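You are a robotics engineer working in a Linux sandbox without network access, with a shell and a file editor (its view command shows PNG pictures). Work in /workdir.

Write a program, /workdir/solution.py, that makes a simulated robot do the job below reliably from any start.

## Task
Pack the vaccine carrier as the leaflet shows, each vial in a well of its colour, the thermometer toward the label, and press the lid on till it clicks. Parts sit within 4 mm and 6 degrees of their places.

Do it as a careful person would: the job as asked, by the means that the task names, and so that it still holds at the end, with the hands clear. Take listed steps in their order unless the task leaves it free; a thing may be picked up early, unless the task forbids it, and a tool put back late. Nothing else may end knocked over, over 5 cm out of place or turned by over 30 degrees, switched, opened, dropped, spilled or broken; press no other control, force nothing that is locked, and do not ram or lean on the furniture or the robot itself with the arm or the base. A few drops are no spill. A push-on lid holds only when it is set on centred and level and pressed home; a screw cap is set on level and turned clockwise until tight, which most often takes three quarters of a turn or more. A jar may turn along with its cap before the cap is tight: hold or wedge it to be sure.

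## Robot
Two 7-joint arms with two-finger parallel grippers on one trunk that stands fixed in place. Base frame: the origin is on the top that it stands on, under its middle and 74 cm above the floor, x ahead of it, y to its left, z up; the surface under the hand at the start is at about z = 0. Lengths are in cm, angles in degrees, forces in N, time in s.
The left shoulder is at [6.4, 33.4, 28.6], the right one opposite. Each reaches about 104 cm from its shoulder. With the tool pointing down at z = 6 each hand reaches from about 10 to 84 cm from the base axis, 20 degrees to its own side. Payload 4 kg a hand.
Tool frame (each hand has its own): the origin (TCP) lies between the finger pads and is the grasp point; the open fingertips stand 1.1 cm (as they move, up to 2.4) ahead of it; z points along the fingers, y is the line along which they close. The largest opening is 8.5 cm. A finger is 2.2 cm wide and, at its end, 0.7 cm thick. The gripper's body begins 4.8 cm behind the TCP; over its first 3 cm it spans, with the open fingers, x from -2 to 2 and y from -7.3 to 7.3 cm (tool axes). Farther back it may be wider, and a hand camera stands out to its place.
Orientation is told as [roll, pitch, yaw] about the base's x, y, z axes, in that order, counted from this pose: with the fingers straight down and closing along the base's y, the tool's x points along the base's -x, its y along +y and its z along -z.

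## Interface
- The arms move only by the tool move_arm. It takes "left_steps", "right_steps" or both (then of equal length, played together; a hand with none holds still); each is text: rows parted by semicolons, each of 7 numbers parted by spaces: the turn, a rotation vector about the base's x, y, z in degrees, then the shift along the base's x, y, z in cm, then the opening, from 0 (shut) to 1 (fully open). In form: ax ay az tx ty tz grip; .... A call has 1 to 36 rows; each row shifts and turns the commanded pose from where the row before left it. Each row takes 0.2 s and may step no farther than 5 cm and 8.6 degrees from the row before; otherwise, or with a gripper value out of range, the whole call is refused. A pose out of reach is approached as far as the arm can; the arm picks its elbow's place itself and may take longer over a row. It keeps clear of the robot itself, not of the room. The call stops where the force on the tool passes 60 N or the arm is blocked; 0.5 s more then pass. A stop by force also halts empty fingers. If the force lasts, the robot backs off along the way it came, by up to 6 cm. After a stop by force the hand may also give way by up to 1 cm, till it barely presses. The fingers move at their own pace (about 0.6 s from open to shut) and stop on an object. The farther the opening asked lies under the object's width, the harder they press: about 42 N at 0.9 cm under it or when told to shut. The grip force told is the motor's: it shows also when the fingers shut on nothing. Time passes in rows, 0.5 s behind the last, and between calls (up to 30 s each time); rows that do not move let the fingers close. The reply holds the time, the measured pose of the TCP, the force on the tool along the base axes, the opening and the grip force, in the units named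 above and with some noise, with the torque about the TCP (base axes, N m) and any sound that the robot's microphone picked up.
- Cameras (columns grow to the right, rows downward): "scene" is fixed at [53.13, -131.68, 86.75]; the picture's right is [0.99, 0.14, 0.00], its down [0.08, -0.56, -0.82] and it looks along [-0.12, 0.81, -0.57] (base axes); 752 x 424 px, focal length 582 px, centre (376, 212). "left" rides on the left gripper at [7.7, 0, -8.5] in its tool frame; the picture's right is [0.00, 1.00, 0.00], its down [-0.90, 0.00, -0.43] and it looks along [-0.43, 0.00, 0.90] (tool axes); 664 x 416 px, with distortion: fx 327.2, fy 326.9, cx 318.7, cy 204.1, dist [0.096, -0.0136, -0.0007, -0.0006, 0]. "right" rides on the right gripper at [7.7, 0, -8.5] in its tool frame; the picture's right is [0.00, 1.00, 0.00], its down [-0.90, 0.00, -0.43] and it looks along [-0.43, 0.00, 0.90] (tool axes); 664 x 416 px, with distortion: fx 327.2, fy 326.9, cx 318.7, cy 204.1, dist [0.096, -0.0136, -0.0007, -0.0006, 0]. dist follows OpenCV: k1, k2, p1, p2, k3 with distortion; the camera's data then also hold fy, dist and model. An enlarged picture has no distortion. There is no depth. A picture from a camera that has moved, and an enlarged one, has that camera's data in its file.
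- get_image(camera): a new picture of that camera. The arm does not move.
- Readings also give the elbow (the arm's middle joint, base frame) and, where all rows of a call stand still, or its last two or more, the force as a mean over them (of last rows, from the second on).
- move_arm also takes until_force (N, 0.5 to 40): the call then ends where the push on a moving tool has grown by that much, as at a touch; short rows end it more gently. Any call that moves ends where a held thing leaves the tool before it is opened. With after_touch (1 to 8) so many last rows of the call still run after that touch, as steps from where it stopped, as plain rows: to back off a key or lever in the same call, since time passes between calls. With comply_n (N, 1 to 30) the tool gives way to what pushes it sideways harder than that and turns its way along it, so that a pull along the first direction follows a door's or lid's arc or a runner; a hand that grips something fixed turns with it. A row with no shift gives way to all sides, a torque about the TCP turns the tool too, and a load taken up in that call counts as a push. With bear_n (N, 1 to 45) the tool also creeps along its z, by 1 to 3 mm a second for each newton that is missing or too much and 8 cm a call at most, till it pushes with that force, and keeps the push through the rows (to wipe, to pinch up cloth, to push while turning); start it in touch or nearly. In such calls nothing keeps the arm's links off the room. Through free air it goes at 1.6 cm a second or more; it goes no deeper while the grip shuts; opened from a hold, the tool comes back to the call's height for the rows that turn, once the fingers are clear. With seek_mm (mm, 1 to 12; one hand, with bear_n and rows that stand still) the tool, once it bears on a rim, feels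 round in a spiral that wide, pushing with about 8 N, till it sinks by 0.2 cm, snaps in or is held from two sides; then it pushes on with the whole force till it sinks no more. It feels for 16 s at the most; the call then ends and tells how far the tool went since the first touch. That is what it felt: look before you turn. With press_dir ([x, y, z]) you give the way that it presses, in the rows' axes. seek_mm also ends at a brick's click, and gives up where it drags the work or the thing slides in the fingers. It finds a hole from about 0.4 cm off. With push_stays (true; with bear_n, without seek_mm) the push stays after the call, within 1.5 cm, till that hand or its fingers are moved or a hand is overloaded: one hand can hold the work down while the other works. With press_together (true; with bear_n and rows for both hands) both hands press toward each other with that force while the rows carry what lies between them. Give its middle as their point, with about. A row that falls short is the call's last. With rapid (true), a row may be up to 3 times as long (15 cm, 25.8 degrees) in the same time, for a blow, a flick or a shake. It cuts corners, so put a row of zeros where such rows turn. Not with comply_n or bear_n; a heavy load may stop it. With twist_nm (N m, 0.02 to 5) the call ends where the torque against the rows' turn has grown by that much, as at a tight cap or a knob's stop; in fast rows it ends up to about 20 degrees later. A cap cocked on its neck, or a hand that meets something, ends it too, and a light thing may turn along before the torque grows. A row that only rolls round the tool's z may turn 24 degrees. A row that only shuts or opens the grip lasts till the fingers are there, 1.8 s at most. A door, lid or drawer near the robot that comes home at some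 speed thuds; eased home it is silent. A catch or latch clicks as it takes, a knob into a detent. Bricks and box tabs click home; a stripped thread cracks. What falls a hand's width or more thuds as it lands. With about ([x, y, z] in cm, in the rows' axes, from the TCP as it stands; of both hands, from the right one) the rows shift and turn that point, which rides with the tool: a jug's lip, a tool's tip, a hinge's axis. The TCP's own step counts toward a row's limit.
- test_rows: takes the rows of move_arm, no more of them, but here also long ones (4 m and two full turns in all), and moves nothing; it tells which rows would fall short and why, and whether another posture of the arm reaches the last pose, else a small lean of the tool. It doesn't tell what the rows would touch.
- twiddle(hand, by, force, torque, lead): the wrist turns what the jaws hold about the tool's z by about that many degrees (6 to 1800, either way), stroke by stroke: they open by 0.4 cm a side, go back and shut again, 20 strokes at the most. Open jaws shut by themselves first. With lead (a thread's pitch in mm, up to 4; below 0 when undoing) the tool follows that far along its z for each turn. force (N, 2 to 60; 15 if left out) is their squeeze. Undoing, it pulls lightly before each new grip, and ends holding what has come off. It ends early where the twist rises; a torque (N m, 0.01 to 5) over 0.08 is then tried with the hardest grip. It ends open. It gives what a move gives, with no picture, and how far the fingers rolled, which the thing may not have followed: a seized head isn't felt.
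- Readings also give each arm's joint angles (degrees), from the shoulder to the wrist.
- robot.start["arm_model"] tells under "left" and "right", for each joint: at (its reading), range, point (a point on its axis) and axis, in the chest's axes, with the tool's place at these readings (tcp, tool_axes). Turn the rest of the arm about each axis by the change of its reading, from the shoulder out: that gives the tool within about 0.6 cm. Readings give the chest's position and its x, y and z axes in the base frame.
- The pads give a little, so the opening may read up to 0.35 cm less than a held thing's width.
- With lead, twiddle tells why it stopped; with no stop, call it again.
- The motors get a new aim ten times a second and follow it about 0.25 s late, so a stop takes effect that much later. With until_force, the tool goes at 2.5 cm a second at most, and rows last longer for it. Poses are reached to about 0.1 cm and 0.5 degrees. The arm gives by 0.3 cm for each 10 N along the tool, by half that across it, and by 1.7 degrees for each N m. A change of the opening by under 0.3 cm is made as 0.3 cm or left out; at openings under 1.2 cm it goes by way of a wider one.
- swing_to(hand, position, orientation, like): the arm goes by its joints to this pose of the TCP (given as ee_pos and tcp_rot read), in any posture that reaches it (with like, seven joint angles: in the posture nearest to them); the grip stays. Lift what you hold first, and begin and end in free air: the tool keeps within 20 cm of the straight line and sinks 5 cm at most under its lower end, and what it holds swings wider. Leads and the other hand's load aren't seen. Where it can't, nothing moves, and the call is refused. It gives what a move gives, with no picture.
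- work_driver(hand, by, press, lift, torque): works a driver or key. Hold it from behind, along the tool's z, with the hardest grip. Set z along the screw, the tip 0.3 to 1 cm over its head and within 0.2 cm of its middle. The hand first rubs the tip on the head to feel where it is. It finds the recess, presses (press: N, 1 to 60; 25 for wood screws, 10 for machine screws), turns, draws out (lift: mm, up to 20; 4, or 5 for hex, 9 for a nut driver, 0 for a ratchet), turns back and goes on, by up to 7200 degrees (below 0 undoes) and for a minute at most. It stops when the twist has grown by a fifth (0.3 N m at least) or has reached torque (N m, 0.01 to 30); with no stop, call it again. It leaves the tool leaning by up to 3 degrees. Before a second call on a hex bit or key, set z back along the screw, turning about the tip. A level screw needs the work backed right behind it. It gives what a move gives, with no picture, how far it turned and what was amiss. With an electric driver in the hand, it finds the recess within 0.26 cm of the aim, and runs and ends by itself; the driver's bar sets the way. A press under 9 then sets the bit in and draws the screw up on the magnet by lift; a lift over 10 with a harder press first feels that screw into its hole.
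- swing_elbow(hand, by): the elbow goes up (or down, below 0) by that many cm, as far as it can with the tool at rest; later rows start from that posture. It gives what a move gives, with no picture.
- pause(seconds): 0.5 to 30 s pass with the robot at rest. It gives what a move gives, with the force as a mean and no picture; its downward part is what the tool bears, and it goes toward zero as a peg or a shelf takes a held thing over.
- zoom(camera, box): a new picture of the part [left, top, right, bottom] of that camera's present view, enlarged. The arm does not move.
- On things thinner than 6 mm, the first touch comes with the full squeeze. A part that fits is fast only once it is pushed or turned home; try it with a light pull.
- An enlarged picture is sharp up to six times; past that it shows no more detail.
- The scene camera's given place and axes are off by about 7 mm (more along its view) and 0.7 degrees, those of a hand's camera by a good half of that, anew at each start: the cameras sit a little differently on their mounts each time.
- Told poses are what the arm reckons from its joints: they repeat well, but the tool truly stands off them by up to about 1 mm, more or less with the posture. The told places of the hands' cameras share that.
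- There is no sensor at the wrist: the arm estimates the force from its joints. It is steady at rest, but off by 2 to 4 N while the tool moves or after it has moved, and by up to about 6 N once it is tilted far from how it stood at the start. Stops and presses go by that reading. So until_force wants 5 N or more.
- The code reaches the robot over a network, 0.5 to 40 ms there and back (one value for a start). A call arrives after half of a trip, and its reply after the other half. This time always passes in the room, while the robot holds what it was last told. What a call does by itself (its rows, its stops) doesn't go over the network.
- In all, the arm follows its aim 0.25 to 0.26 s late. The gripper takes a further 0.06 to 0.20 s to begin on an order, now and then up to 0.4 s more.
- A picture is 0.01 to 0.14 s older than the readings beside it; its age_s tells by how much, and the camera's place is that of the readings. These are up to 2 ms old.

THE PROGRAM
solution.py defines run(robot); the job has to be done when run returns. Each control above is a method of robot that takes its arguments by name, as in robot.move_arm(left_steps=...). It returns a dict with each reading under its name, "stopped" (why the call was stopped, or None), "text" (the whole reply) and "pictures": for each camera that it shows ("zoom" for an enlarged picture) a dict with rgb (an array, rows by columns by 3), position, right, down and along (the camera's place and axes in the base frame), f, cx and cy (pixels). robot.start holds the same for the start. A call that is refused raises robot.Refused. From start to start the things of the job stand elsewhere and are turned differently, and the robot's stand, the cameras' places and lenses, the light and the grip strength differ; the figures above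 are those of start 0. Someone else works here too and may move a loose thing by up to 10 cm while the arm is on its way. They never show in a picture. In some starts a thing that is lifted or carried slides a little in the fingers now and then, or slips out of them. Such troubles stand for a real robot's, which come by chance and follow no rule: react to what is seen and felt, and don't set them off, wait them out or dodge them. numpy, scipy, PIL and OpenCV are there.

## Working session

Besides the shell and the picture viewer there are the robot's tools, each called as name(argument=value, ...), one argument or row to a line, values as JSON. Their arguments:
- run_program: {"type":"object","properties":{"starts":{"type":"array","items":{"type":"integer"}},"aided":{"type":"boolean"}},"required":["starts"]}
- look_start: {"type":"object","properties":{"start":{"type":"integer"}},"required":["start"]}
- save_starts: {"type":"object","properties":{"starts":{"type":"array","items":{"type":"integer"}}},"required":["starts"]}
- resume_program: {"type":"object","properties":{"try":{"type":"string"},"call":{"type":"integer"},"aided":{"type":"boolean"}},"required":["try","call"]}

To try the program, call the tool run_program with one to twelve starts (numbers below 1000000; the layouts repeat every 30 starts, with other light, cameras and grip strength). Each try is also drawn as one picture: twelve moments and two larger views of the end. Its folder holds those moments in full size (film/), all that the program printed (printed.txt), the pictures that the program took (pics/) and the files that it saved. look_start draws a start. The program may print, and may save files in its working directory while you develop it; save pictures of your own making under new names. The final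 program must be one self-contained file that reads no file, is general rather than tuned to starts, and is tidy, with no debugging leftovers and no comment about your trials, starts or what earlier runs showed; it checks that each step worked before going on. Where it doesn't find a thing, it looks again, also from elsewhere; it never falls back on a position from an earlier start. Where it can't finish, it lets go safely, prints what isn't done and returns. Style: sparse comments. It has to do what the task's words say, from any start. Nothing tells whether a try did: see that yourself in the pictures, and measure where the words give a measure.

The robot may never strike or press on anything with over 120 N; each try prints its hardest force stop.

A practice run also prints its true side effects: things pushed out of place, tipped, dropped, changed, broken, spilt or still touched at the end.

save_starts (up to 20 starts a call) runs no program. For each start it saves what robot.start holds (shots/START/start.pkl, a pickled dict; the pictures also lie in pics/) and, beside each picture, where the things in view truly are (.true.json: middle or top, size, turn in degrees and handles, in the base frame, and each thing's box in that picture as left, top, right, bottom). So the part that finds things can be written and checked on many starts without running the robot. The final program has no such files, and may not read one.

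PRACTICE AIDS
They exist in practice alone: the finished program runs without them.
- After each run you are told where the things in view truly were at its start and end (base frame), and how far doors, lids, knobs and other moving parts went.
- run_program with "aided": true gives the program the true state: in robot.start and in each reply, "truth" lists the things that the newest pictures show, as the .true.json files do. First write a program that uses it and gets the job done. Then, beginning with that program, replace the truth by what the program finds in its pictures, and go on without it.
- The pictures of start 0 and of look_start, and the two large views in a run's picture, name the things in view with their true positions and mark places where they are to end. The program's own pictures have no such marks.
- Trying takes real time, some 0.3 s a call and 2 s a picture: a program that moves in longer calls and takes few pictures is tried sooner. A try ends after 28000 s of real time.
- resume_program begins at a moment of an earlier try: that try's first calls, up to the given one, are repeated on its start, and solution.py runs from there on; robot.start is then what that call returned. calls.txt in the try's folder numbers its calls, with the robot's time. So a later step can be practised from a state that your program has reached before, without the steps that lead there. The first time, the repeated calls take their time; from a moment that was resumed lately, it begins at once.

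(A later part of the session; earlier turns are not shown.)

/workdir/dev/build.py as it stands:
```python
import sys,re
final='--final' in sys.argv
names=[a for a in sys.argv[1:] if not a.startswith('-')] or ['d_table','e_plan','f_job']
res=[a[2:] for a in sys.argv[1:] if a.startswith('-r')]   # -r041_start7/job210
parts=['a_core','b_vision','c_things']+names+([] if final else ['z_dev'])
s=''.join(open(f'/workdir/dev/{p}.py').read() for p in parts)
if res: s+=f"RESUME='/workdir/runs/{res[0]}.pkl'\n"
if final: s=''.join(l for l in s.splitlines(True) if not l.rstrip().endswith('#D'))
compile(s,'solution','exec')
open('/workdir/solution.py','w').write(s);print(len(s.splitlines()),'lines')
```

```bash
cd /workdir/dev; wc -l a_core.py b_vision.py c_things.py d_table.py e_plan.py f_job.py z_dev.py build.py; cat a_core.py b_vision.py
```

```text
  368 a_core.py
  282 b_vision.py
  130 c_things.py
  207 d_table.py
  217 e_plan.py
  468 f_job.py
   63 z_dev.py
   10 build.py
 1745 total
"""Packs the vaccine carrier as its leaflet shows: four ice packs, the insert, four vials, the
thermometer, the foam pad and the lid. Lengths are in cm, angles in degrees, poses 4x4 matrices."""
import itertools
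from contextlib import suppress
from dataclasses import dataclass, replace
from functools import lru_cache

import cv2
import numpy as np
from scipy.ndimage import gaussian_filter1d
from scipy.spatial import ConvexHull
from scipy.spatial.transform import Rotation


class Setback(Exception):
    """A step went wrong and may be tried anew."""


# ---------------------------------------------------------------- poses

def shift(x=0.0, y=0.0, z=0.0):
    T = np.eye(4)
    T[:3, 3] = x, y, z
    return T


def turn(x=0.0, y=0.0, z=0.0):
    T = np.eye(4)
    T[:3, :3] = cv2.Rodrigues(np.radians([x, y, z]).astype(float))[0]
    return T


def inv(T):
    return np.linalg.inv(T)


def carry(T, points):
    return np.asarray(points, float) @ T[:3, :3].T + T[:3, 3]


def unit(v):
    return v / np.maximum(np.linalg.norm(v, axis=-1, keepdims=True), 1e-9)


def wrap(angle, period=360.0):
    return (angle + period / 2) % period - period / 2


def heading(v):
    return np.degrees(np.arctan2(v[1], v[0]))


def rotvec(T):
    return Rotation.from_matrix(T[:3, :3]).as_rotvec(degrees=True)


def tilt_of(T):
    return np.degrees(np.arccos(np.clip(T[2, 2], -1, 1)))


def apart(A, B):
    return np.linalg.norm(A[:3, 3] - B[:3, 3]), np.linalg.norm(rotvec(A @ inv(B)))


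def spread(A, B):
    return np.linalg.norm(A[:2, 3] - B[:2, 3])


def at_height(T, z):
    return shift(z=z - T[2, 3]) @ T


def level(T):
    return shift(*T[:3, 3]) @ turn(z=heading(T[:3, 0]))


DOWN = np.diag([-1.0, 1.0, -1.0, 1.0])


def tool(yaw, lean=0.0):
    """Fingers down; a positive lean tips the wrist away from the camera's side."""
    return turn(z=yaw) @ turn(y=lean) @ DOWN


def yaw_of(T):
    return heading(T[:3, 1]) - 90


# ---------------------------------------------------------------- solids

@dataclass(eq=False)
class Block:
    """A box with its upright edges rounded by `corner` and the others by `edge`. A hole is no
    solid: it is the patch that interrupts its colour."""
    pose: np.ndarray
    half: tuple
    corner: float = 0.0
    edge: float = 0.0
    colour: str = None
    hole: bool = False

    def moved(self, T):
        return replace(self, pose=T @ self.pose)

    def local(self, points):
        return (points - self.pose[:3, 3]) @ self.pose[:3, :3]

    def distance(self, points):
        q = np.abs(self.local(points)) - self.half
        flat = q[..., :2] + self.corner
        side = np.linalg.norm(np.maximum(flat, 0), axis=-1) + np.minimum(flat.max(-1), 0) - self.corner
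        return np.hypot(np.maximum(side, 0), np.maximum(q[..., 2], 0)) + np.minimum(np.maximum(side, q[..., 2]), 0)

    def hull(self):
        around, up = np.meshgrid(np.radians(np.arange(5, 360, 10)), np.radians([-89, -65, -45, -25, -1, 1, 25, 45, 65, 89]))
        flat = np.stack([np.cos(around), np.sin(around), 0 * up], -1).reshape(-1, 3)
        up = up.reshape(-1, 1)
        core = np.subtract(self.half, [self.corner, self.corner, self.edge]) * np.sign(flat + up * [0, 0, 1])
        return carry(self.pose, core + flat * (self.corner - self.edge * (1 - np.cos(up))) + self.edge * np.sin(up) * [0, 0, 1])

    def skin(self, gap=1.5):
        axes = [np.linspace(-h, h, int(2 * h / gap) + 2) for h in self.half]
        points = np.array(list(itertools.product(*axes)))
        points = points[(np.abs(points) >= np.array(self.half) - 1e-6).any(1)]
        core = np.array(self.half[:2]) - self.corner
        inner = np.clip(points[:, :2], -core, core)
        out = points[:, :2] - inner
        points[:, :2] = inner + unit(out) * np.minimum(np.linalg.norm(out, axis=1), self.corner)[:, None]
        return carry(self.pose, points)


def block(length, width, low, high, x=0.0, y=0.0, **style):
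    return Block(shift(x, y, (low + high) / 2), (length / 2, width / 2, (high - low) / 2), **style)


def cylinder(radius, low, high, x=0.0, y=0.0, **style):
    return block(2 * radius, 2 * radius, low, high, x, y, corner=radius, **style)


def placed(blocks, T):
    return [b.moved(T) for b in blocks]


def clearance(points, obstacles, enough=6.0):
    low, high, room = points.min(0), points.max(0), enough
    for b in obstacles:
        reach = np.abs(b.pose[:3, :3]) @ b.half + room
        if not b.hole and (b.pose[:3, 3] + reach > low).all() and (b.pose[:3, 3] - reach < high).all():
            room = min(room, b.distance(points).min())
            if room < -0.5:
                break
    return room


def hits(blocks, eye, rays):
    """For each block and ray, how far from the eye the ray enters the block (inf if it misses)."""
    poses = np.array([b.pose for b in blocks])
    half, corner = np.array([b.half for b in blocks])[:, None], np.array([[b.corner] for b in blocks])
    p, d = (eye - poses[:, None, :3, 3]) @ poses[:, :3, :3], rays @ poses[:, :3, :3] + 1e-9
    a, b = (-half - p) / d, (half - p) / d
    enter, leave = np.minimum(a, b).max(2), np.maximum(a, b).min(2)
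    p, d, core = p[..., :2], d[..., :2], half[..., :2] - corner[..., None]
    at = p + enter[..., None] * d
    rounded, q = (np.abs(at) > core).all(2) & (corner > 0), p - np.sign(at) * core
    pace, nearest = (d * d).sum(2), -(q * d).sum(2)
    root = np.sqrt(np.maximum(nearest ** 2 - pace * ((q * q).sum(2) - corner ** 2), 0))
    enter = np.where(rounded, np.maximum(enter, (nearest - root) / pace), enter)
    leave = np.where(rounded, np.minimum(leave, (nearest + root) / pace), leave)
    return np.where((enter < leave) & (leave > 0), enter, np.inf)


# ---------------------------------------------------------------- the robot

FULL_OPENING = 8.5
UPPER_ARM, FOREARM, WRIST = 42.08, 31.43, 30.95
MAST = [cylinder(5.0, 0, 7.5), block(19, 5.4, 7.5, 11, x=-2.7),
        cylinder(2.4, 0, 66).moved(shift(z=10) @ turn(y=-15)), block(14, 16, 76, 94, x=-13)]
HAND_BODY = np.vstack([b.skin(2.0) for b in (
    cylinder(3.8, -14, -6.5), cylinder(4.8, -36, -14), block(4, 3.6, -11.5, -7.2, x=8.4),
    block(5, 9, -19, -15, x=6.5), block(3, 4, -14, -8, x=-4.6))])


def tip_depth(opening):
    """How far the fingertips stand ahead of the TCP."""
    return 1.1 + np.sqrt(5.75 ** 2 - (opening / 2 - 0.565) ** 2) - 4.4


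def finger_outline(opening):
    """Rows of half width, distance from the middle and depth along the back of a finger."""
    tip, pad = tip_depth(opening), opening / 2
    return np.array([[1.1, pad, tip], [1.1, pad + 0.7, tip], [1.1, pad + 0.8, tip - 1.8], [1.3, pad + 1.6, tip - 3.7],
                     [1.3, pad + 3.0, tip - 4.6], [0.9, 6.1 + 0.14 * opening, -6.5], [0.9, 6.1 + 0.14 * opening, -8.5]])


def finger_hulls(opening):
    """Convex pieces that cover the fingers as the hand's camera sees them."""
    tip, pad = tip_depth(opening), opening / 2
    outline = finger_outline(opening)
    pieces = [outline[:4], [*outline[3:6] + [0.5, 0, 0], [1.95, pad, tip - 3.9], [1.95, 0.8, -6.5]]]
    pieces[0] = [*pieces[0], [1.1, pad, tip - 3.9]]
    return [np.vstack([np.multiply(piece, [sx, sy, 1]) for sx in (1, -1)]) for piece in pieces for sy in (1, -1)]


@lru_cache
def hand_points(opening):
    outline = finger_outline(opening)
    t = np.linspace(0, len(outline) - 1, 3 * len(outline) - 2)
    back = np.column_stack([np.interp(t, np.arange(len(outline)), c) for c in outline.T])
    link = np.linspace([1.95, opening / 2 + 1.2, tip_depth(opening) - 4.0], [1.95, 2.0, -7.7], 4)
    quarter = np.vstack([back, link, back * [0, 1, 1]])
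    return np.vstack([quarter * [sx, sy, 1] for sx in (1, -1) for sy in (1, -1)] + [HAND_BODY])


def camera_pose(picture):
    T = shift(*picture['position'])
    T[:3, :3] = Rotation.from_matrix(np.transpose([picture[k] for k in ('right', 'down', 'along')])).as_matrix()
    return T


def straight(A, B, step=4.5, twist=8.0):
    gap, angle = apart(A, B)
    count = max(1, int(np.ceil(max(gap / step, angle / twist))))
    w, path = rotvec(B @ inv(A)), []
    for t in np.linspace(0, 1, count + 1)[1:]:
        T = turn(*(w * t)) @ A
        T[:3, 3] = A[:3, 3] + t * (B[:3, 3] - A[:3, 3])
        path.append(T)
    return path


class Arm:
    def __init__(self, robot, side):
        self.robot, self.side = robot, side
        self.sign = 1 if side == 'right' else -1
        self.shoulder = np.add(robot.start['chest position'], robot.start['arm_model'][side]['point'][1])
        x, y, z = self.shoulder
        self.base = [cylinder(5.2, 0, z - 8, x, y), cylinder(7.0, z - 8, z + 42, x, y)]
        self.opening = FULL_OPENING
        self.mount, self.calibrated, self.table_colour = np.eye(4), False, None
        self.heard, self.dropped, self.failed_grasps = '', False, []
        self.note(robot.start)
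        self.lens = inv(self.pose) @ camera_pose(robot.start['pictures'][side])

    def note(self, reply):
        key = self.side + '_'
        self.pose = shift(*reply[key + 'ee_pos']) @ DOWN
        self.pose[:3, :3] = Rotation.from_euler('xyz', reply[key + 'tcp_rot'], degrees=True).as_matrix() @ DOWN[:3, :3]
        self.joints = np.array(reply[key + 'joint angles'])
        self.force = np.array(reply[key + 'contact_force'])
        self.width, self.squeeze = reply[key + 'grip_width'], reply[key + 'grasp_force']
        self.heard += reply['text']
        self.elbows = getattr(self, 'elbows', []) + [reply[key + 'elbow']]  #D
        self.dropped |= 'left the tool' in (reply['stopped'] or '')
        return reply['stopped']

    def posture(self, T):
        """Bearing of the wrist, shoulder, elbow and wrist bend and wrist roll with the elbow up; None beyond reach."""
        d = T[:3, 3] - WRIST * T[:3, 2] - self.shoulder
        span = np.linalg.norm(d)
        if not UPPER_ARM - FOREARM + 1 < span < UPPER_ARM + FOREARM:
            return None
        elbow = np.degrees(np.arccos((span ** 2 - UPPER_ARM ** 2 - FOREARM ** 2) / (2 * UPPER_ARM * FOREARM)))
        lift = np.degrees(np.arccos(d[2] / span) - np.arccos((span ** 2 + UPPER_ARM ** 2 - FOREARM ** 2) / (2 * UPPER_ARM * span)))
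        M = inv(turn(z=heading(d)) @ turn(y=lift + elbow)) @ T
        return heading(d), lift, elbow, tilt_of(M), -heading([-M[2, 0], M[2, 1]]) % 360

    def slack(self, T):
        """Degrees by which the tightest joint stays clear of its stop."""
        posture = self.posture(T)
        if posture is None:
            return -90.0
        _, _, elbow, bend, roll = posture
        return min(145 - elbow, elbow - 12, 117 - bend, bend - 10, 162 - abs(roll - 180))

    def route(self, A, B, turning=None):
        """Poses from A to B that keep the wrist within its range and away from the shoulder.
        `turning` confines the hand's turn to that stretch of the way."""
        ends = []
        for T in (A, B):
            d = T[:3, 3] - WRIST * T[:3, 2] - self.shoulder
            bearing, posture = heading(d), self.posture(T)
            roll = posture[4] if posture else (yaw_of(T) - bearing) % 360
            if T is self.pose:
                roll += 360 * round((180 + self.sign * self.joints[6] - roll) / 360)
            yaw = bearing + roll + wrap(yaw_of(T) - bearing - roll)
            ends.append((d, bearing, yaw, rotvec(turn(z=-yaw) @ T @ DOWN)))
        (d0, a0, yaw0, w0), (d1, a1, yaw1, w1) = ends
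        r0, r1 = np.hypot(*d0[:2]), np.hypot(*d1[:2])

        def along(t):
            if abs(a1 - a0) > 80:
                bearing, radius = a0 + t * (a1 - a0), r0 + t * (r1 - r0)
            else:
                d = d0 + t * (d1 - d0)
                bearing, radius = heading(d), max(np.hypot(*d[:2]), min(r0, r1))
            s = np.interp(t, turning, (0, 1)) if turning else t
            yaw = yaw0 + s * (yaw1 - yaw0) if turning else bearing + (yaw0 - a0) * (1 - s) + (yaw1 - a1) * s
            T = turn(z=yaw) @ turn(*(w0 + s * (w1 - w0))) @ DOWN
            T[:3, 3] = self.shoulder + radius * turn(z=bearing)[:3, 0] + WRIST * T[:3, 2]
            T[2, 3] = A[2, 3] + t * (B[2, 3] - A[2, 3])
            return T

        t = np.linspace(0, 1, 25)
        coarse = [along(x) for x in t]
        cost = np.cumsum([0] + [max(*np.divide(apart(P, Q), (4.0, 7.5)), 1e-6) for P, Q in zip(coarse, coarse[1:])])
        return [along(x) for x in np.interp(np.linspace(0, cost[-1], int(cost[-1]) + 2)[1:], cost, t)]

    def rows(self, path, start):
        steps = ([*rotvec(B @ inv(A)), *(B[:3, 3] - A[:3, 3]), self.opening / FULL_OPENING]
                 for A, B in zip([start] + path, path))
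        return {self.side + '_steps': '; '.join(' '.join(f'{x:.4f}' for x in row) for row in steps)}

    def play(self, path, start, **guards):
        """Plays the poses in one call and returns why the arm was stopped, if it was."""
        return self.note(self.robot.move_arm(**self.rows(path, start), **guards))

    def follow(self, path, **guards):
        for first in range(0, len(path), 30):
            part = path[first:first + 30]
            part = straight(self.pose, part[0], 4.8, 8.4) + part[1:]
            stopped = self.play(part[:36], self.pose, **guards)
            if stopped:
                return stopped
            gap, angle = apart(self.pose, part[-1])
            if gap > 1.5 or angle > 5:
                log('   short', gap, angle, self.pose[:3, 3], part[-1][:3, 3], self.joints.round(), np.round(self.posture(part[-1]) or 0))  #D
                return 'fell short'
        return None

    def line(self, T, step=4.0, **guards):
        return self.follow(straight(self.pose, T, step), **guards)

    def settle(self, T, gap=0.04, angle=0.3):
        for _ in range(3):
            off = apart(self.pose, T)
            if off[0] < gap and off[1] < angle:
                break
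            stopped = self.line(T)
            if stopped:
                return stopped
        return None

    def set_fingers(self, opening):
        self.opening = float(np.clip(opening, 0, FULL_OPENING))
        stopped = self.follow([self.pose] * 2)
        self.dropped = False
        return stopped

    def swing(self, T):
        """Goes by the joints to a pose whose tool lies in the arm's plane, and ends with the elbow up."""
        bearing, lift, elbow, bend, roll = self.posture(T)
        like = np.array([self.sign * bearing, lift, 0, elbow, 0, bend, self.sign * (roll - 180)])
        angles = Rotation.from_matrix((T @ DOWN)[:3, :3]).as_euler('xyz', degrees=True)
        return self.note(self.robot.swing_to(hand=self.side, position=T[:3, 3].tolist(),
                                             orientation=angles.tolist(), like=like.tolist()))

    def polar(self, bearing, radius, height, roll=180.0, outward=0.0):
        """The pose with the wrist at this bearing and radius and the fingers tipped outward."""
        T = turn(z=bearing) @ turn(y=-outward) @ tool(roll)
        return shift(*(self.shoulder * [1, 1, 0] + radius * turn(z=bearing)[:3, 0] + [0, 0, height + WRIST] + WRIST * T[:3, 2])) @ T

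    def look(self):
        return View(self.robot.get_image(camera=self.side)['pictures'][self.side], self)

    def reaches(self, path):
        with suppress(self.robot.Refused):
            return 'every row is in reach' in self.robot.test_rows(**self.rows(path, self.pose))['text']
        return False


# ---------------------------------------------------------------- seeing

def ramp(x, low, high):
    return np.clip((x - low) / (high - low), 0, 1)


def colour_maps(rgb, table):
    """How much each pixel looks like each paint, judged against the colour of the table."""
    tone = np.log(rgb / table + 0.03)
    red, blue = tone[..., 0] - tone[..., 1] + 0.04, tone[..., 2] - tone[..., 1] - 0.05
    return {
        'ice': ramp(-red, 0.04, 0.15) * ramp(blue, -0.1, -0.03) * ramp(-blue, -0.36, -0.24) * ramp(tone[..., 2], -1.2, -0.9),
        'blue': ramp(blue, 0.18, 0.38) * ramp(-red, 0.05, 0.2),
        'red': ramp(red, 0.25, 0.65),
        'green': ramp(np.minimum(-red, -blue), 0.1, 0.32),
        'yellow': ramp(-blue, 0.2, 0.5) * ramp(red, -0.2, -0.05) * ramp(-red, -0.55, -0.4),
        'light': tone.min(2) / 0.5,
        'dark': -np.clip(tone.max(2), -0.9, 0.1) / 0.4}


def sample(image, pixels):
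    return cv2.remap(image, pixels.astype(np.float32), None, cv2.INTER_LINEAR, borderValue=0)


def commonest(pixels):
    colour = np.median(pixels, axis=0)
    for share in (0.4, 0.25, 0.15):
        off = np.abs(np.log((pixels + 1) / colour)).max(1)
        colour = np.median(pixels[off <= max(share, np.percentile(off, 10))], axis=0)
    return colour.astype(np.float32)


class View:
    def __init__(self, picture, arm):
        self.arm, self.tool, self.raw = arm, arm.pose, picture['rgb']
        self.focal = np.array([picture['f'], picture.get('fy', picture['f'])])
        self.centre = np.array([picture['cx'], picture['cy']]) - 0.5
        self.dist = np.array(picture.get('dist', np.zeros(5)), float)
        self.rgb = cv2.GaussianBlur(self.raw.astype(np.float32), (0, 0), 0.7)
        if arm.table_colour is None:
            arm.table_colour = commonest(self.rgb[:280:4, ::4].reshape(-1, 3))
        self.paint = colour_maps(self.rgb, arm.table_colour)
        fingers = [carry(self.tool, hull) for hull in finger_hulls(arm.width)]
        self.clear = self.without(np.ones(self.raw.shape[:2], np.float32), fingers, 5 if arm.calibrated else 25)

    def without(self, mask, hulls, margin):
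        rest = np.ones_like(mask)
        for hull in hulls:
            cv2.fillConvexPoly(rest, cv2.convexHull(self.project(hull).astype(np.int32)), 0)
        return mask * cv2.erode(rest, np.ones((margin, margin), np.uint8))

    @property
    def pose(self):
        return self.tool @ self.arm.lens @ self.arm.mount

    @property
    def eye(self):
        return self.pose[:3, 3]

    def project(self, points):
        q = carry(inv(self.pose), points)
        x, y = np.moveaxis(np.clip(q[..., :2] / np.maximum(q[..., 2:], 1e-3), -1.6, 1.6), -1, 0)
        k1, k2, p1, p2, k3 = self.dist
        r = x * x + y * y
        gain = 1 + r * (k1 + r * (k2 + r * k3))
        bent = [x * gain + 2 * p1 * x * y + p2 * (r + 2 * x * x), y * gain + p1 * (r + 2 * y * y) + 2 * p2 * x * y]
        return np.stack(bent, -1) * self.focal + self.centre

    def rays(self, pixels):
        flat = cv2.undistortPoints(((pixels - self.centre) / self.focal)[:, None], np.eye(3), self.dist)[:, 0]
        return unit(np.column_stack([flat, np.ones(len(flat))]) @ self.pose[:3, :3].T)

    def shows(self, points, solids=()):
        shown = sample(self.clear, self.project(points)[None])[0] > 0.99
        solids = [s for s in solids if not s.hole]
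        if solids:
            shown &= hits(solids, self.eye, unit(points - self.eye)).min(0) > np.linalg.norm(points - self.eye, axis=1) - 0.6
        return shown

    def bounds(self, shape, points, out, others):
        """At which of these outline points the shape's colour is to be seen ending."""
        others = [s for s in others if s is not shape and not s.hole]
        if not others:
            return np.ones(len(points), bool)
        rays = unit(np.vstack([points - 0.1 * out, points + 0.25 * out]) - self.eye)
        inside, outside = np.split(hits([shape, *others], self.eye, rays), 2, axis=1)
        alike = np.array([s.colour == shape.colour for s in others])
        depth = np.linalg.norm(points - self.eye, axis=1)
        covered = inside[1:][~alike].min(0, initial=np.inf) < np.minimum(inside[0], depth) - 0.05
        behind = outside[1:].min(0)
        merged = np.isinf(behind) if shape.hole else alike[outside[1:].argmin(0)] & np.isfinite(behind)
        return ~covered & ~merged & (behind > depth - 0.6)

    def outline(self, shape):
        """Points along the block's silhouette, and unit vectors that point out of it."""
        cloud = shape.hull()
        q = carry(inv(self.pose), cloud)
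        flat = self.focal * q[:, :2] / np.maximum(q[:, 2:], 1.0)
        ring = cv2.convexHull(flat.astype(np.float32), returnPoints=False).ravel()
        ring = np.append(ring, ring[0])
        length = np.cumsum([0, *np.linalg.norm(np.diff(flat[ring], axis=0), axis=1) + 1e-6])
        count = int(np.clip(length[-1] / 4, 16, 160))
        at = np.interp((np.arange(count) + 0.5) / count * length[-1], length, np.arange(len(ring)))
        a, b = cloud[ring[at.astype(int)]], cloud[ring[at.astype(int) + 1]]
        out = unit(np.cross(unit(a - self.eye), unit(b - a)))
        out *= np.sign(out @ (self.eye - shape.pose[:3, 3]))[:, None]
        return a + (at % 1)[:, None] * (b - a), out

    def likeness(self, shape, pixels, inner):
        """How much the pixels look like the shape. A dark face is told from shadows by its own tone."""
        if shape.colour != 'dark':
            return sample(self.paint[shape.colour], pixels)
        tone = sample(self.rgb, inner[None])[0]
        tone = (tone + np.median(tone, axis=0)) / 2
        off = np.abs(np.log((sample(self.rgb, pixels) + 5) / (tone[:, None] + 5))).max(2)
        return np.exp(-(off / 0.2) ** 2) * ramp(sample(self.paint['dark'], inner[None]).T, 0.1, 0.5)

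    def edges(self, shapes, solids, reach):
        """For the visible outline points of the coloured shapes: point, outward direction, cm to
        the nearest fitting edge in the picture (NaN for none) and pixels per cm."""
        found = [np.zeros((0, 8))]
        for shape in (s for s in shapes if s.colour):
            points, out = self.outline(shape)
            shown = self.shows(points)
            if shape.colour == 'dark':
                # Where the side below a dark face shows, the two cannot be told apart.
                shown &= out @ shape.pose[:3, 2] > -0.03
            if shown.any():
                shown &= self.bounds(shape, points, out, [*shapes, *solids])
            if not shown.any():
                continue
            points, out = points[shown], out[shown]
            at = self.project(points)
            step = (self.project(points + 0.01 * out) - at) / 0.01
            scale = np.linalg.norm(step, axis=1)
            span = max(3, int(reach * np.median(scale)))
            offsets = np.arange(-span - 2, span + 2.1, 0.5)
            pixels = at[:, None] + offsets[:, None] * unit(step)[:, None]
            paint, clear = self.likeness(shape, pixels, self.project(points - 1.3 * out)), sample(self.clear, pixels) > 0.99
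            drop = (paint[:, :-8] - paint[:, 8:]) * (-1 if shape.hole else 1) * clear[:, :-8] * clear[:, 8:]
            slope = np.linalg.norm(gaussian_filter1d(sample(self.rgb, pixels), 1.0, axis=1, order=1), axis=2)
            before, peak, after = slope[:, 3:-5], slope[:, 4:-4], slope[:, 5:-3]
            merit = np.minimum(drop, 0.8) * (peak >= np.maximum(before, after)) * peak ** 0.3 * (drop > 0.3)
            best = (merit / (1 + (offsets[4:-4] / span) ** 2)).argmax(1)
            pick = np.arange(len(best)), best
            bend = np.minimum(before[pick] - 2 * peak[pick] + after[pick], -1e-6)
            gap = (offsets[4 + best] + 0.25 * (before[pick] - after[pick]) / bend) / scale
            found.append(np.column_stack([points, out, np.where(merit[pick] > 0, gap, np.nan), scale]))
        return np.vstack(found)


def painted(colour, patch, half, views, solids, facing=0.3):
    """For each view that sees it, how much the rectangle round this pose's z axis shows the paint."""
    points = carry(patch, [[x * half[0], y * half[1], 0] for x, y in itertools.product(np.linspace(-1, 1, 9), repeat=2)])
    shares = []
    for view in views:
        shown = view.shows(points, solids)
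        if unit(view.eye - patch[:3, 3]) @ patch[:3, 2] > facing and shown.mean() > 0.4:
            shares.append(sample(view.paint[colour], view.project(points[shown])[None]).mean())
    return shares


def twist(x):
    return shift(*x[:3]) @ turn(*x[3:])


def leverage(edges, frame):
    """How far each outline point moves outward for a unit twist in this frame."""
    points, out = carry(inv(frame), edges[:, :3]), edges[:, 3:6] @ frame[:3, :3]
    return np.hstack([out, np.radians(np.cross(points, out))])


def solve(rows, edges, so_far, doubt, reach):
    """The robust least-squares step that closes the gaps; `doubt` is the spread of each unknown."""
    good = ~np.isnan(edges[:, 6])
    rows, gap, scale = rows[good], edges[good, 6], edges[good, 7]
    stiffness, step = 1 / np.square(np.maximum(doubt, 1e-5)), np.zeros(len(doubt))
    for share in (1.0, 0.6, 0.4, 0.25, 0.25):
        miss = (gap - rows @ step) * scale / np.maximum(0.7, share * reach * scale)
        weighted = rows.T * (scale / (1 + miss ** 2)) ** 2
        step = np.linalg.solve(weighted @ rows + np.diag(stiffness), weighted @ gap - stiffness * so_far)
    return step


def agreeing(edges):
    return np.abs(edges[:, 6] * edges[:, 7]) < np.maximum(1.3, 0.06 * edges[:, 7])


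@dataclass
class Fit:
    pose: np.ndarray
    seen: np.ndarray
    agreed: np.ndarray

    @property
    def support(self):
        return self.agreed.sum() / max(self.seen.sum(), 12)

    @property
    def weight(self):
        return self.agreed.sum() / (self.seen.sum() + 30)


REACHES = (1.2, 0.8, 0.5, 0.25, 0.12, 0.1)


def fit(shapes, pose, views, doubt, solids=(), frame=None, reaches=REACHES):
    """Moves the shapes, by twists in `frame`, until their outlines lie on the pictures' edges."""
    frame = level(pose) if frame is None else frame
    x, T = np.zeros(6), pose
    for reach in reaches:
        edges = np.vstack([view.edges(placed(shapes, T), solids, reach) for view in views])
        x += solve(leverage(edges, frame @ shift(*x[:3])), edges, x, np.array(doubt), reach)
        T = frame @ twist(x) @ inv(frame) @ pose
    last = [view.edges(placed(shapes, T), solids, 0.1) for view in views]
    return Fit(T, np.array([len(e) for e in last]), np.array([agreeing(e).sum() for e in last]))


def calibrate(arm, shapes, pose, views, solids):
    """Finds how the camera truly sits on the hand from views of one standing thing."""
    x, doubt = np.zeros(12), np.array([3, 3, 0, 0, 0, 10, 0.4, 0.4, 0.4, 0.7, 0.7, 0.7])
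    for reach in REACHES:
        edges = [view.edges(placed(shapes, pose @ twist(x[:6])), solids, reach) for view in views]
        rows = np.vstack([np.hstack([leverage(e, pose @ shift(*x[:3])), -leverage(e, view.pose)]) for e, view in zip(edges, views)])
        x += solve(rows, np.vstack(edges), x, doubt, reach)
        arm.mount = twist(x[6:])
    return fit(shapes, pose @ twist(x[:6]), views, STANDING, solids, reaches=REACHES[-2:])


STANDING, TUMBLED = (3, 3, 0, 0, 0, 20), (3, 3, 2, 20, 20, 20)
CELL = 0.4


def stencil(shape, size):
    """Weights that answer to the block's footprint against the strip around it."""
    corners = (shape.hull()[:, :2] / CELL + size // 2) * 16
    inside = cv2.fillConvexPoly(np.zeros((size, size), np.uint8), cv2.convexHull(corners.astype(np.int32)), 1, shift=4)
    around = cv2.dilate(inside, cv2.getStructuringElement(cv2.MORPH_ELLIPSE, (5, 5))) - inside
    return (inside / inside.sum() - around / around.sum()).astype(np.float32) * (-1 if shape.hole else 1)


def likely_places(shapes, views, middle, radius, yaws, count, solids=()):
    """Where, and how turned, these shapes would best explain the colours that the solids leave unexplained."""
    shapes = [s for s in shapes if s.colour]
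    ticks = np.arange(-radius, radius, CELL)
    x, y = np.meshgrid(middle[0] + ticks, middle[1] + ticks)
    plans = []
    for shape in shapes:
        top = np.stack([x, y, np.full_like(x, middle[2] + shape.hull()[:, 2].max())], -1)
        known = [s.hull() for s in solids if s.colour == shape.colour and not s.hole]
        layers = sum(sample(np.dstack([np.clip(view.paint[shape.colour], 0, 1) * free, free]), view.project(top))
                     for view in views for free in [view.without(view.clear, known, 5)])
        plans.append(layers[..., 0] / (layers[..., 1] + 0.3))
    size = 2 * int(max(np.linalg.norm(s.hull()[:, :2], axis=1).max() for s in shapes) / CELL + 4) + 1
    scores = np.array([sum(cv2.filter2D(plan, -1, stencil(s.moved(turn(z=yaw)), size)) for s, plan in zip(shapes, plans))
                       for yaw in yaws]) / len(shapes)
    best, places = scores.max(0), []
    while len(places) < count and best.max() > 0.08:
        row, column = np.unravel_index(best.argmax(), best.shape)
        places.append(shift(x[row, column], y[row, column], middle[2]) @ turn(z=yaws[scores[:, row, column].argmax()]))
        cv2.circle(best, (int(column), int(row)), 5, 0, -1)
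    return places


def landmarks(views):
    """Points of printed detail, placed in space by matching them between pictures."""
    sift, matcher, marked, points = cv2.SIFT_create(900), cv2.BFMatcher(), [], [np.zeros((0, 3))]
    for view in views:
        keys, marks = sift.detectAndCompute(cv2.cvtColor(view.raw, cv2.COLOR_RGB2GRAY), view.clear.astype(np.uint8))
        if len(keys) > 2:
            marked.append((view.eye, view.rays(np.array([k.pt for k in keys])), marks))
    for (p, rays_p, marks_p), (q, rays_q, marks_q) in itertools.combinations(marked, 2):
        pairs = [(m.queryIdx, m.trainIdx) for m, n in matcher.knnMatch(marks_p, marks_q, k=2) if m.distance < 0.8 * n.distance]
        if pairs:
            u, v = rays_p[[i for i, _ in pairs]], rays_q[[j for _, j in pairs]]
            across = np.cross(u, v)
            sine = np.linalg.norm(across, axis=1) + 1e-9
            depth = (np.cross(q - p, v) * across).sum(1) / sine ** 2
            points.append((p + depth[:, None] * u)[(np.abs(across @ (q - p)) < 0.25 * sine) & (sine > 0.12) & (depth > 10)])
    return np.vstack(points)
```

```bash
cd /workdir/dev; cat c_things.py d_table.py
```

```text
# ---------------------------------------------------------------- the things

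def four(*blocks):
    return [b.moved(turn(z=90 * k)) for k in range(4) for b in blocks]


def vial(colour):
    return [cylinder(1.07, 4.6, 5.0, colour=colour), cylinder(1.22, 2.22, 3.1, colour=colour),
            cylinder(1.18, 0, 3.6), cylinder(1.0, 3.6, 4.6)]


CARRIER = [block(18.6, 18.6, 8.7, 9.7, colour='blue', hole=True), block(17, 17, 0, 2.0),
           *four(block(20.4, 2.1, 0, 8.7, y=9.4), block(18.6, 1.0, 8.7, 9.7, y=8.8), block(3, 3, 2, 9.7, 6.85, 6.85))]
LABEL = shift(0, -10.6, 4.5) @ turn(x=90)
PACK = [block(10.5, 2.82, 0, 9.53, corner=0.53, edge=0.53, colour='ice'), cylinder(0.84, 9.58, 9.6, colour='ice', hole=True)]
INSERT = [*(cylinder(1.52, 0.35, 2.15, x, y, colour='red' if x < 0 else 'green') for x in (-2.7, 2.7) for y in (-2.7, 2.7)),
          block(1.85, 3.35, 2.1, 2.2, y=-3.1, colour='light'), block(1.8, 3.3, 0.4, 2.1, y=-3.1),
          block(10, 10, 0, 0.35, corner=2.2), cylinder(0.45, 0.4, 5.8), cylinder(0.7, 5.8, 7.2)]
THERMOMETER = [block(2.72, 1.21, 0, 6.8, corner=0.18, edge=0.18, colour='yellow'),
               *(block(2.3, 0.01, 0.72, 6.6, y=y, colour='light') for y in (-0.61, 0.61))]
FOAM = [block(10.2, 10.2, 1.58, 1.6, corner=0.1, colour='dark'), block(10.0, 10.0, 0, 1.5), block(1.8, 1.8, 1.6, 3.4)]
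LID = [block(10.93, 1.58, 7.8, 9.2, corner=0.4, edge=0.4, colour='blue'),
       *(block(1.4, 1.6, 6.2, 8.2, x, corner=0.3, colour='blue') for x in (-4.72, 4.72)),
       block(21.08, 21.08, 5.4, 6.2, corner=1.55, edge=0.4, colour='light'), block(20.8, 20.8, 0, 5.4, corner=1.5)]

RACK = [block(24.6, 9.2, 0, 2.4), *(block(0.3, 8.2, 2.5, 2.6, slot + side, colour='light') for slot in (-9, -3, 3, 9) for side in (-1.75, 1.75))]


@dataclass
class Grip:
    height: float
    lean: float = 0.0
    aside: float = 0.0      # from the thing's middle, along its length
    short: float = 0.0      # how far above the seat the ice packs stop a hand with this grip
    width: float = None     # given for a grip across the thing's length, not its thickness


@dataclass(eq=False)
class Kind:
    name: str
    shapes: list
    count: int = 1
    period: int = 180       # the turn after which it looks the same
    width: float = 0.0      # across the part that is gripped
    facing: int = 180       # the step between the ways that the hand can face it
    grips: list = ()        # best first
    mishaps: list = ()      # how it may have landed: turn about its x and height of its middle
    marks: list = ()        # patches that have (1) or lack (-1) a paint when it is the right way up
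    shut_to: float = 0.0
    choosy: float = 0.2     # the merit lost with each grip further down the list

    def __post_init__(self):
        self.skin = np.vstack([[s.pose[:3, 3], *s.skin()] for s in self.shapes if not s.hole])
        self.height = self.skin[:, 2].max()
        self.middle = shift(z=self.height / 2)

    def span(self, grip):
        return grip.width or self.width

    def grasp(self, grip, facing):
        return (turn(z=facing + 90 * bool(grip.width)) @ shift(grip.aside, 0, grip.height)
                @ tool(0, grip.lean) @ shift(z=0.8 - tip_depth(self.span(grip))))


def leaning(height, leans=(0, 12, -12, 22, -22, 33, -33), aside=0.0):
    """Grips whose lowest fingertip corner stays at one height."""
    return [Grip(height + 1.1 * np.sin(np.radians(abs(a))) + 0.8 * np.cos(np.radians(a)) - 0.8, a, aside) for a in leans]


PACK_GRIPS = leaning(8.75) + leaning(8.75, (0, 12, 22, 33, 45), 3.0) + leaning(8.75, (0, -12, -22, -33, -45), -3.0)
VIAL_GRIPS = [Grip(3.7, 27), Grip(4.2, 19, short=0.85), Grip(4.2, -19, short=0.85), Grip(4.4, 10, short=1.0),
              Grip(4.4, -10, short=1.0), Grip(4.6, short=1.15), Grip(4.4, -30), Grip(4.4, -38), Grip(4.4, -45),
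              Grip(2.6, 60, 0.35), Grip(2.6, 48, 0.35)]
THERMOMETER_GRIPS = leaning(6.1) + [Grip(4.2, lean, 0.86, width=2.7) for lean in (60, 48)]
PACK_MARKS = [('ice', shift(z=4.77) @ turn(y=a) @ shift(z=5.25 if a % 180 else 4.8), (0.4, 0.4), 1 if a else -1) for a in (0, 90, 180, 270)]
SCALE_MARKS = [('yellow', shift(z=z) @ turn(x=a) @ shift(z=0.62), (0.8, 0.05), sign) for z, sign in ((0.45, 1), (6.35, -1)) for a in (90, -90)]
carrier = Kind('carrier', CARRIER, period=90)
ice_pack = Kind('ice pack', PACK, 4, 180, 2.8, 180, PACK_GRIPS, [(90, 1.4), (90, 4.2), (0, 7.5)], PACK_MARKS)
insert = Kind('vial insert', INSERT, 1, 360, 1.4, 15, leaning(6.4), [(0, 6.2), (0, 14.0)])
vaccine = Kind('vaccine vial', vial('red'), 2, 15, 2.3, 15, VIAL_GRIPS, [(90, 1.2)])
diluent = Kind('diluent vial', vial('green'), 2, 15, 2.3, 15, VIAL_GRIPS, [(90, 1.2)])
thermometer = Kind('thermometer', THERMOMETER, 1, 180, 1.2, 180, THERMOMETER_GRIPS, [(90, 0.6)], SCALE_MARKS)
foam = Kind('foam pad', FOAM, 1, 90, 1.8, 90, leaning(2.6, (12, 22, 33, 0, -12, -22, -33)), [(0, 12.5), (0, 3.2)], shut_to=1.2, choosy=0.6)
lid = Kind('lid', LID, 1, 180, 1.6, 180, [Grip(7.3)], [(0, 15.0), (0, 6.5)])


@dataclass(eq=False)
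class Seat:
    kind: Kind
    holder: Kind
    pose: np.ndarray


# The leaflet's steps. The carrier's label and the insert's pocket both face their own -y.
STEPS = [[Seat(ice_pack, carrier, turn(z=90 * k) @ shift(0, 6.85, 2.0)) for k in range(4)],
         [Seat(insert, carrier, shift(z=2.0))],
         [Seat(kind, insert, shift(x, y, 0.4)) for kind, x in ((vaccine, -2.7), (diluent, 2.7)) for y in (-2.7, 2.7)],
         [Seat(thermometer, insert, shift(0, -3.1, 0.4) @ turn(z=90))],
         [Seat(foam, carrier, shift(z=9.7))],
         [Seat(lid, carrier, shift(z=8.7))]]


@dataclass(eq=False)
class Thing:
    kind: Kind
    pose: np.ndarray
    regripped: bool = False

    @property
    def solids(self):
        return placed(self.kind.shapes, self.pose)

    @property
    def middle(self):
        return self.pose @ self.kind.middle

    @property
    def upright(self):
        return tilt_of(self.pose) < 4

    @property
    def on_table(self):
        return self.upright and abs(self.pose[2, 3]) < 1

    def fit(self, views, solids, doubt=STANDING, **options):
        if self.kind.period <= 15 and self.upright:
            doubt = (*doubt[:5], 0)
        return fit(self.kind.shapes, self.pose, views, doubt, solids, level(self.middle), **options)


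# ---------------------------------------------------------------- the table

WORKSPACE = (35.0, -12.0, 0.0), 50.0
SURROUNDINGS = 60.0


def guesses(kind, rest, period, views, solids, around, count):
    shapes = placed([s for s in kind.shapes if s.colour != 'light' or tilt_of(rest) > 0], rest)
    places = likely_places(shapes, views, at_height(around, 0)[:3, 3], SURROUNDINGS, range(0, period, 15 if period <= 15 else 10), 40, solids)
    return [T @ rest for T in places if spread(T, around) < SURROUNDINGS and clearance(carry(T @ rest, kind.skin), solids, 0) > -1.5][:count]


def amiss(kind, fits):
    return [best for best in fits if not Thing(kind, best.pose).on_table]


def standing(kind, views, solids, wanted, around):
    """Fits of things of this kind that stand on the table."""
    fits = [Thing(kind, T).fit(views, solids, (3, 3, 0.4, 0, 0, 20), reaches=(2.0, 1.5, *REACHES))
            for T in guesses(kind, np.eye(4), kind.period, views, solids, around, wanted + 4)]
    fits = [best for best in fits if abs(best.pose[2, 3]) < 1]
    doubtful = [best.pose for best in fits if kind is ice_pack and 0.4 < best.support < 0.8]
    return fits + amiss(kind, [Thing(kind, T).fit(views, solids, TUMBLED) for T in doubtful])


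def nearest(views, pose, count=5):
    return sorted(views, key=lambda view: np.linalg.norm(view.eye - pose[:3, 3]) + 100 * ~view.shows(pose[None, :3, 3])[0])[:count]


def fallen(kind, views, solids, around):
    """Fits of a thing of this kind that has toppled or landed on something."""
    starts = []
    for tip, height in kind.mishaps:
        rest = shift(z=height) @ turn(x=tip) @ inv(kind.middle)
        for T in guesses(kind, rest, 360 if tip else kind.period, views, solids, around, 2 if kind is ice_pack else 4):
            middle = level(T @ kind.middle)
            leans = itertools.product((0, 90, 180, 270), (25, 55)) if kind is ice_pack else ()
            starts += [T, *(middle @ shift(z=lean / 25) @ turn(z=way) @ turn(x=lean) @ inv(middle) @ T for way, lean in leans)]
    rough = [Thing(kind, T).fit(nearest(views, T), solids, TUMBLED, reaches=(2.5, 2.0, 1.5, 1.0, 0.5)) for T in starts]
    rough = sorted(amiss(kind, rough), key=lambda f: -f.weight)[:3]
    return amiss(kind, [right_way_up(kind, best.pose, nearest(views, best.pose, 9), solids) for best in rough])


def right_way_up(kind, pose, views, solids):
    """The best fit among the poses that share this one's outline."""
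    def merit(best):
        others = [*solids, *placed(kind.shapes, best.pose)]
        shares = [(painted(colour, best.pose @ patch, half, views, others), sign) for colour, patch, half, sign in kind.marks]
        return best.weight + 0.4 * sum(sign * (np.median(seen) - 0.5) for seen, sign in shares if seen)

    turns = {ice_pack: (0, 90, 180, 270), thermometer: (0, 180), vaccine: (0, 180), diluent: (0, 180)}.get(kind, (0,))
    pivot = shift(z=3.7) if kind.period <= 15 else kind.middle
    return max((Thing(kind, pose @ pivot @ turn(y=a) @ inv(pivot)).fit(views, solids, TUMBLED) for a in turns), key=merit)


def accepted(kind, fits, solids, wanted):
    """The best of these fits that several views bear out and that stand free of the solids and of each other."""
    found = []
    for best in sorted(fits, key=lambda f: -f.weight * (1 if tilt_of(f.pose) < 0.01 else 0.8)):
        witnesses = ((best.agreed >= 8) & (best.agreed >= best.seen / 2)).sum()
        taken, skin = [*solids, *(s for thing in found for s in thing.solids)], carry(best.pose, kind.skin)
        free = clearance(skin, taken, 0) > -0.6 and skin[:, 2].min() > -1
        if len(found) < wanted and witnesses >= 2 and best.support > 0.42 and free:
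            found.append(Thing(kind, best.pose))
            log('   found', kind.name, found[-1].middle[:3, 3], tilt_of(best.pose), best.support, witnesses)  #D
        elif best.support > 0.35 and free and len(found) < wanted: log('   passed over', kind.name, (best.pose @ kind.middle)[:3, 3], tilt_of(best.pose), best.support, witnesses)  #D
    return found


def find(kind, views, solids, wanted, around):
    """Where things of this kind stand or lie."""
    fits = standing(kind, views, solids, wanted, around)
    found = accepted(kind, [best for best in fits if best.support > 0.65], solids, wanted)
    while len(found) < wanted:
        taken = [*solids, *(s for thing in found for s in thing.solids)]
        more = accepted(kind, fits + fallen(kind, views, taken, around), taken, 1)
        if not more:
            break
        found += more
    return found


def leaflet_in(points):
    """The landmarks on the one steep plane that rises above the things, a block behind them, and one for the wall that it may hide."""
    high = points[(points[:, 2] > 12) & (points[:, 2] < 40)]
    if len(high) < 12:
        return np.zeros((0, 3)), []
    a, b, c = high[np.random.default_rng(0).integers(len(high), size=(3, 400))]
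    normals = unit(np.cross(b - a, c - a))
    near = np.abs(high @ normals.T - (a * normals).sum(1)) < 0.4
    steep = (np.abs(normals[:, 2]) > 0.15) & (np.abs(normals[:, 2]) < 0.8)
    face = high[near[:, (near.sum(0) * steep).argmax()]]
    face = face[(np.linalg.norm(face[:, None] - face, axis=2) < 6).sum(1) > 3]
    if len(face) < 10:
        return np.zeros((0, 3)), []
    normal = np.linalg.svd(face - face.mean(0), full_matrices=False)[2][2]
    normal *= np.sign(normal[2])
    frame = shift(*face.mean(0)) @ turn(z=heading(normal)) @ turn(y=np.degrees(np.arccos(normal[2])))
    up, along, _ = carry(inv(frame), face).T
    head, foot = up.min() - 2.5, frame[2, 3] / -frame[2, 0]
    # The end nearer to the robot is the one that is seen well.
    middle = along.min() + 21.2 if frame[:2, 1] @ frame[:2, 3] > 0 else along.max() - 21.2
    back = level(frame @ shift(head))
    return face, [block(foot - head, 46, -3, 0, (foot + head) / 2, middle).moved(frame), block(40, 240, -40, 60, -22).moved(back)]


class Table:
    """What is known of the things and of what stands around them."""

    def __init__(self, arms):
        self.fixtures = MAST + [b for arm in arms for b in arm.base]
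        self.landmarks = np.array([arm.shoulder for arm in arms])
        self.packed, self.loose, self.vacated = [], [], []
        self.leaflet, self.wall, self.racks, self.fence = [], [], [], None

    def solids(self, *without):
        return self.fixtures + self.leaflet + [s for t in self.packed + self.loose if t not in without for s in t.solids]

    def holder(self, kind):
        return next(t for t in self.packed if t.kind is kind)

    def place_of(self, seat):
        return self.holder(seat.holder).pose @ seat.pose

    def move_carrier(self, pose):
        change = pose @ inv(self.holder(carrier).pose)
        for thing in self.packed:
            thing.pose = change @ thing.pose

    def track_carrier(self, views, in_hand=()):
        """Follows small shifts of the carrier and returns how well the views bear its pose out."""
        pose = self.holder(carrier).pose
        shapes = [s.moved(inv(pose)) for thing in self.packed for s in thing.solids]
        best = fit(shapes, pose, views, (1, 1, 0, 0, 0, 5), self.solids(*self.packed) + list(in_hand), reaches=REACHES[1:])
        log('   carrier', (inv(pose) @ best.pose)[:2, 3], rotvec(inv(pose) @ best.pose)[2], best.support, best.agreed)  #D
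        if best.support > 0.35:
            self.move_carrier(best.pose)
        return best.support

    def refind_carrier(self, views):
        """Follows a carrier that has been moved; one that cannot be seen is taken to be covered."""
        old = self.holder(carrier).pose
        for T in likely_places(CARRIER, views, *WORKSPACE, range(0, 90, 6), 3):
            best = fit(CARRIER, T, views, STANDING, reaches=(2.0, *REACHES))
            if best.support > 0.4:
                self.move_carrier(min((best.pose @ turn(z=a) for a in range(0, 360, 90)), key=lambda P: apart(P, old)[1]))
                return

    def audit(self, seats, views, leniency):
        """Books the seats that are well filled, and returns the things that sit askew in theirs."""
        askew = []
        for seat in [seat for seat in seats if seat.kind is not lid]:
            kind, place = seat.kind, self.place_of(seat)
            thing = Thing(kind, place)
            if seat.holder is insert:
                top = painted(kind.shapes[0].colour, place @ shift(z=kind.height), (0.4, 0.3), views, self.solids())
                present = min(top, default=0) > 0.7
                log('   audit', kind.name, top and np.array(top), 'TRUE', err(kind, place)) if max(top, default=1) > .1 else 0  #D
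            else:
                best = thing.fit(views, self.solids(), (1, 1, 0.3, 8, 8, 10) if kind is foam else (1, 1, 0, 0, 0, 10))
                present, thing.pose = best.support > 0.42, best.pose
                log('   audit', kind.name, (inv(place) @ best.pose)[:3, 3], rotvec(inv(place) @ best.pose), best.support, best.agreed, 'TRUE', err(kind, place)) if best.support > .2 else 0  #D
            gap, angle = spread(thing.pose, place), apart(thing.pose, place)[1]
            if present and gap < leniency * (0.3 if kind in (insert, foam) else 0.6) and angle < leniency * 4.0:
                self.packed.append(thing)
                seats.remove(seat)
            elif present:
                askew.append(thing)
        return askew

    def take_stock(self, views, known):
        """Finds the loose things anew and returns the kinds of which some were not found."""
        around = self.holder(carrier).pose
        if not self.leaflet:
            face, blocks = leaflet_in(landmarks(views))
            self.leaflet, self.wall, self.landmarks = blocks[:1], blocks[1:], np.vstack([self.landmarks, face])
        self.loose, missing = list(known), []
        for kind in (lid, ice_pack, insert, foam, thermometer, vaccine, diluent):
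            wanted = kind.count - sum(t.kind is kind for t in self.packed + known)
            found = find(kind, views, self.solids(), wanted, around) if wanted else []
            self.loose += found
            if len(found) < wanted:
                missing.append(kind)
        self.fence_in(t for t in self.loose + self.packed if t.upright)
        self.find_rack(views)
        return missing

    def fence_in(self, things):
        self.landmarks = np.vstack([self.landmarks, *(t.middle[:3, 3] for t in things)])
        self.fence = ConvexHull(self.landmarks[:, :2]).equations

    def find_rack(self, views):
        """Where things hide a part of the rack, its place is in doubt by whole slots."""
        raised = [t for t in self.loose if t.kind is ice_pack and t.middle[2, 3] > 2]
        others = self.solids(*raised)
        racks = [RACK[0].moved(T) for T in likely_places(RACK, views, self.holder(carrier).pose[:3, 3], SURROUNDINGS, range(0, 180, 4), 12)]
        racks = [rack for rack in racks if clearance(rack.skin(), others, 0) > -1][:3]
        hidden = any(clearance(t.middle[None, :3, 3], racks) < 4 for t in raised)
        self.racks = racks if hidden else racks[:1]

    def overreach(self, points, margin=7.0):
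        """How far these points stand out of the area that is known to be table, free of walls."""
        if self.fence is None:
            return 0.0
        return max(0.0, (points[:, :2] @ self.fence[:, :2].T + self.fence[:, 2]).max() - margin)
```

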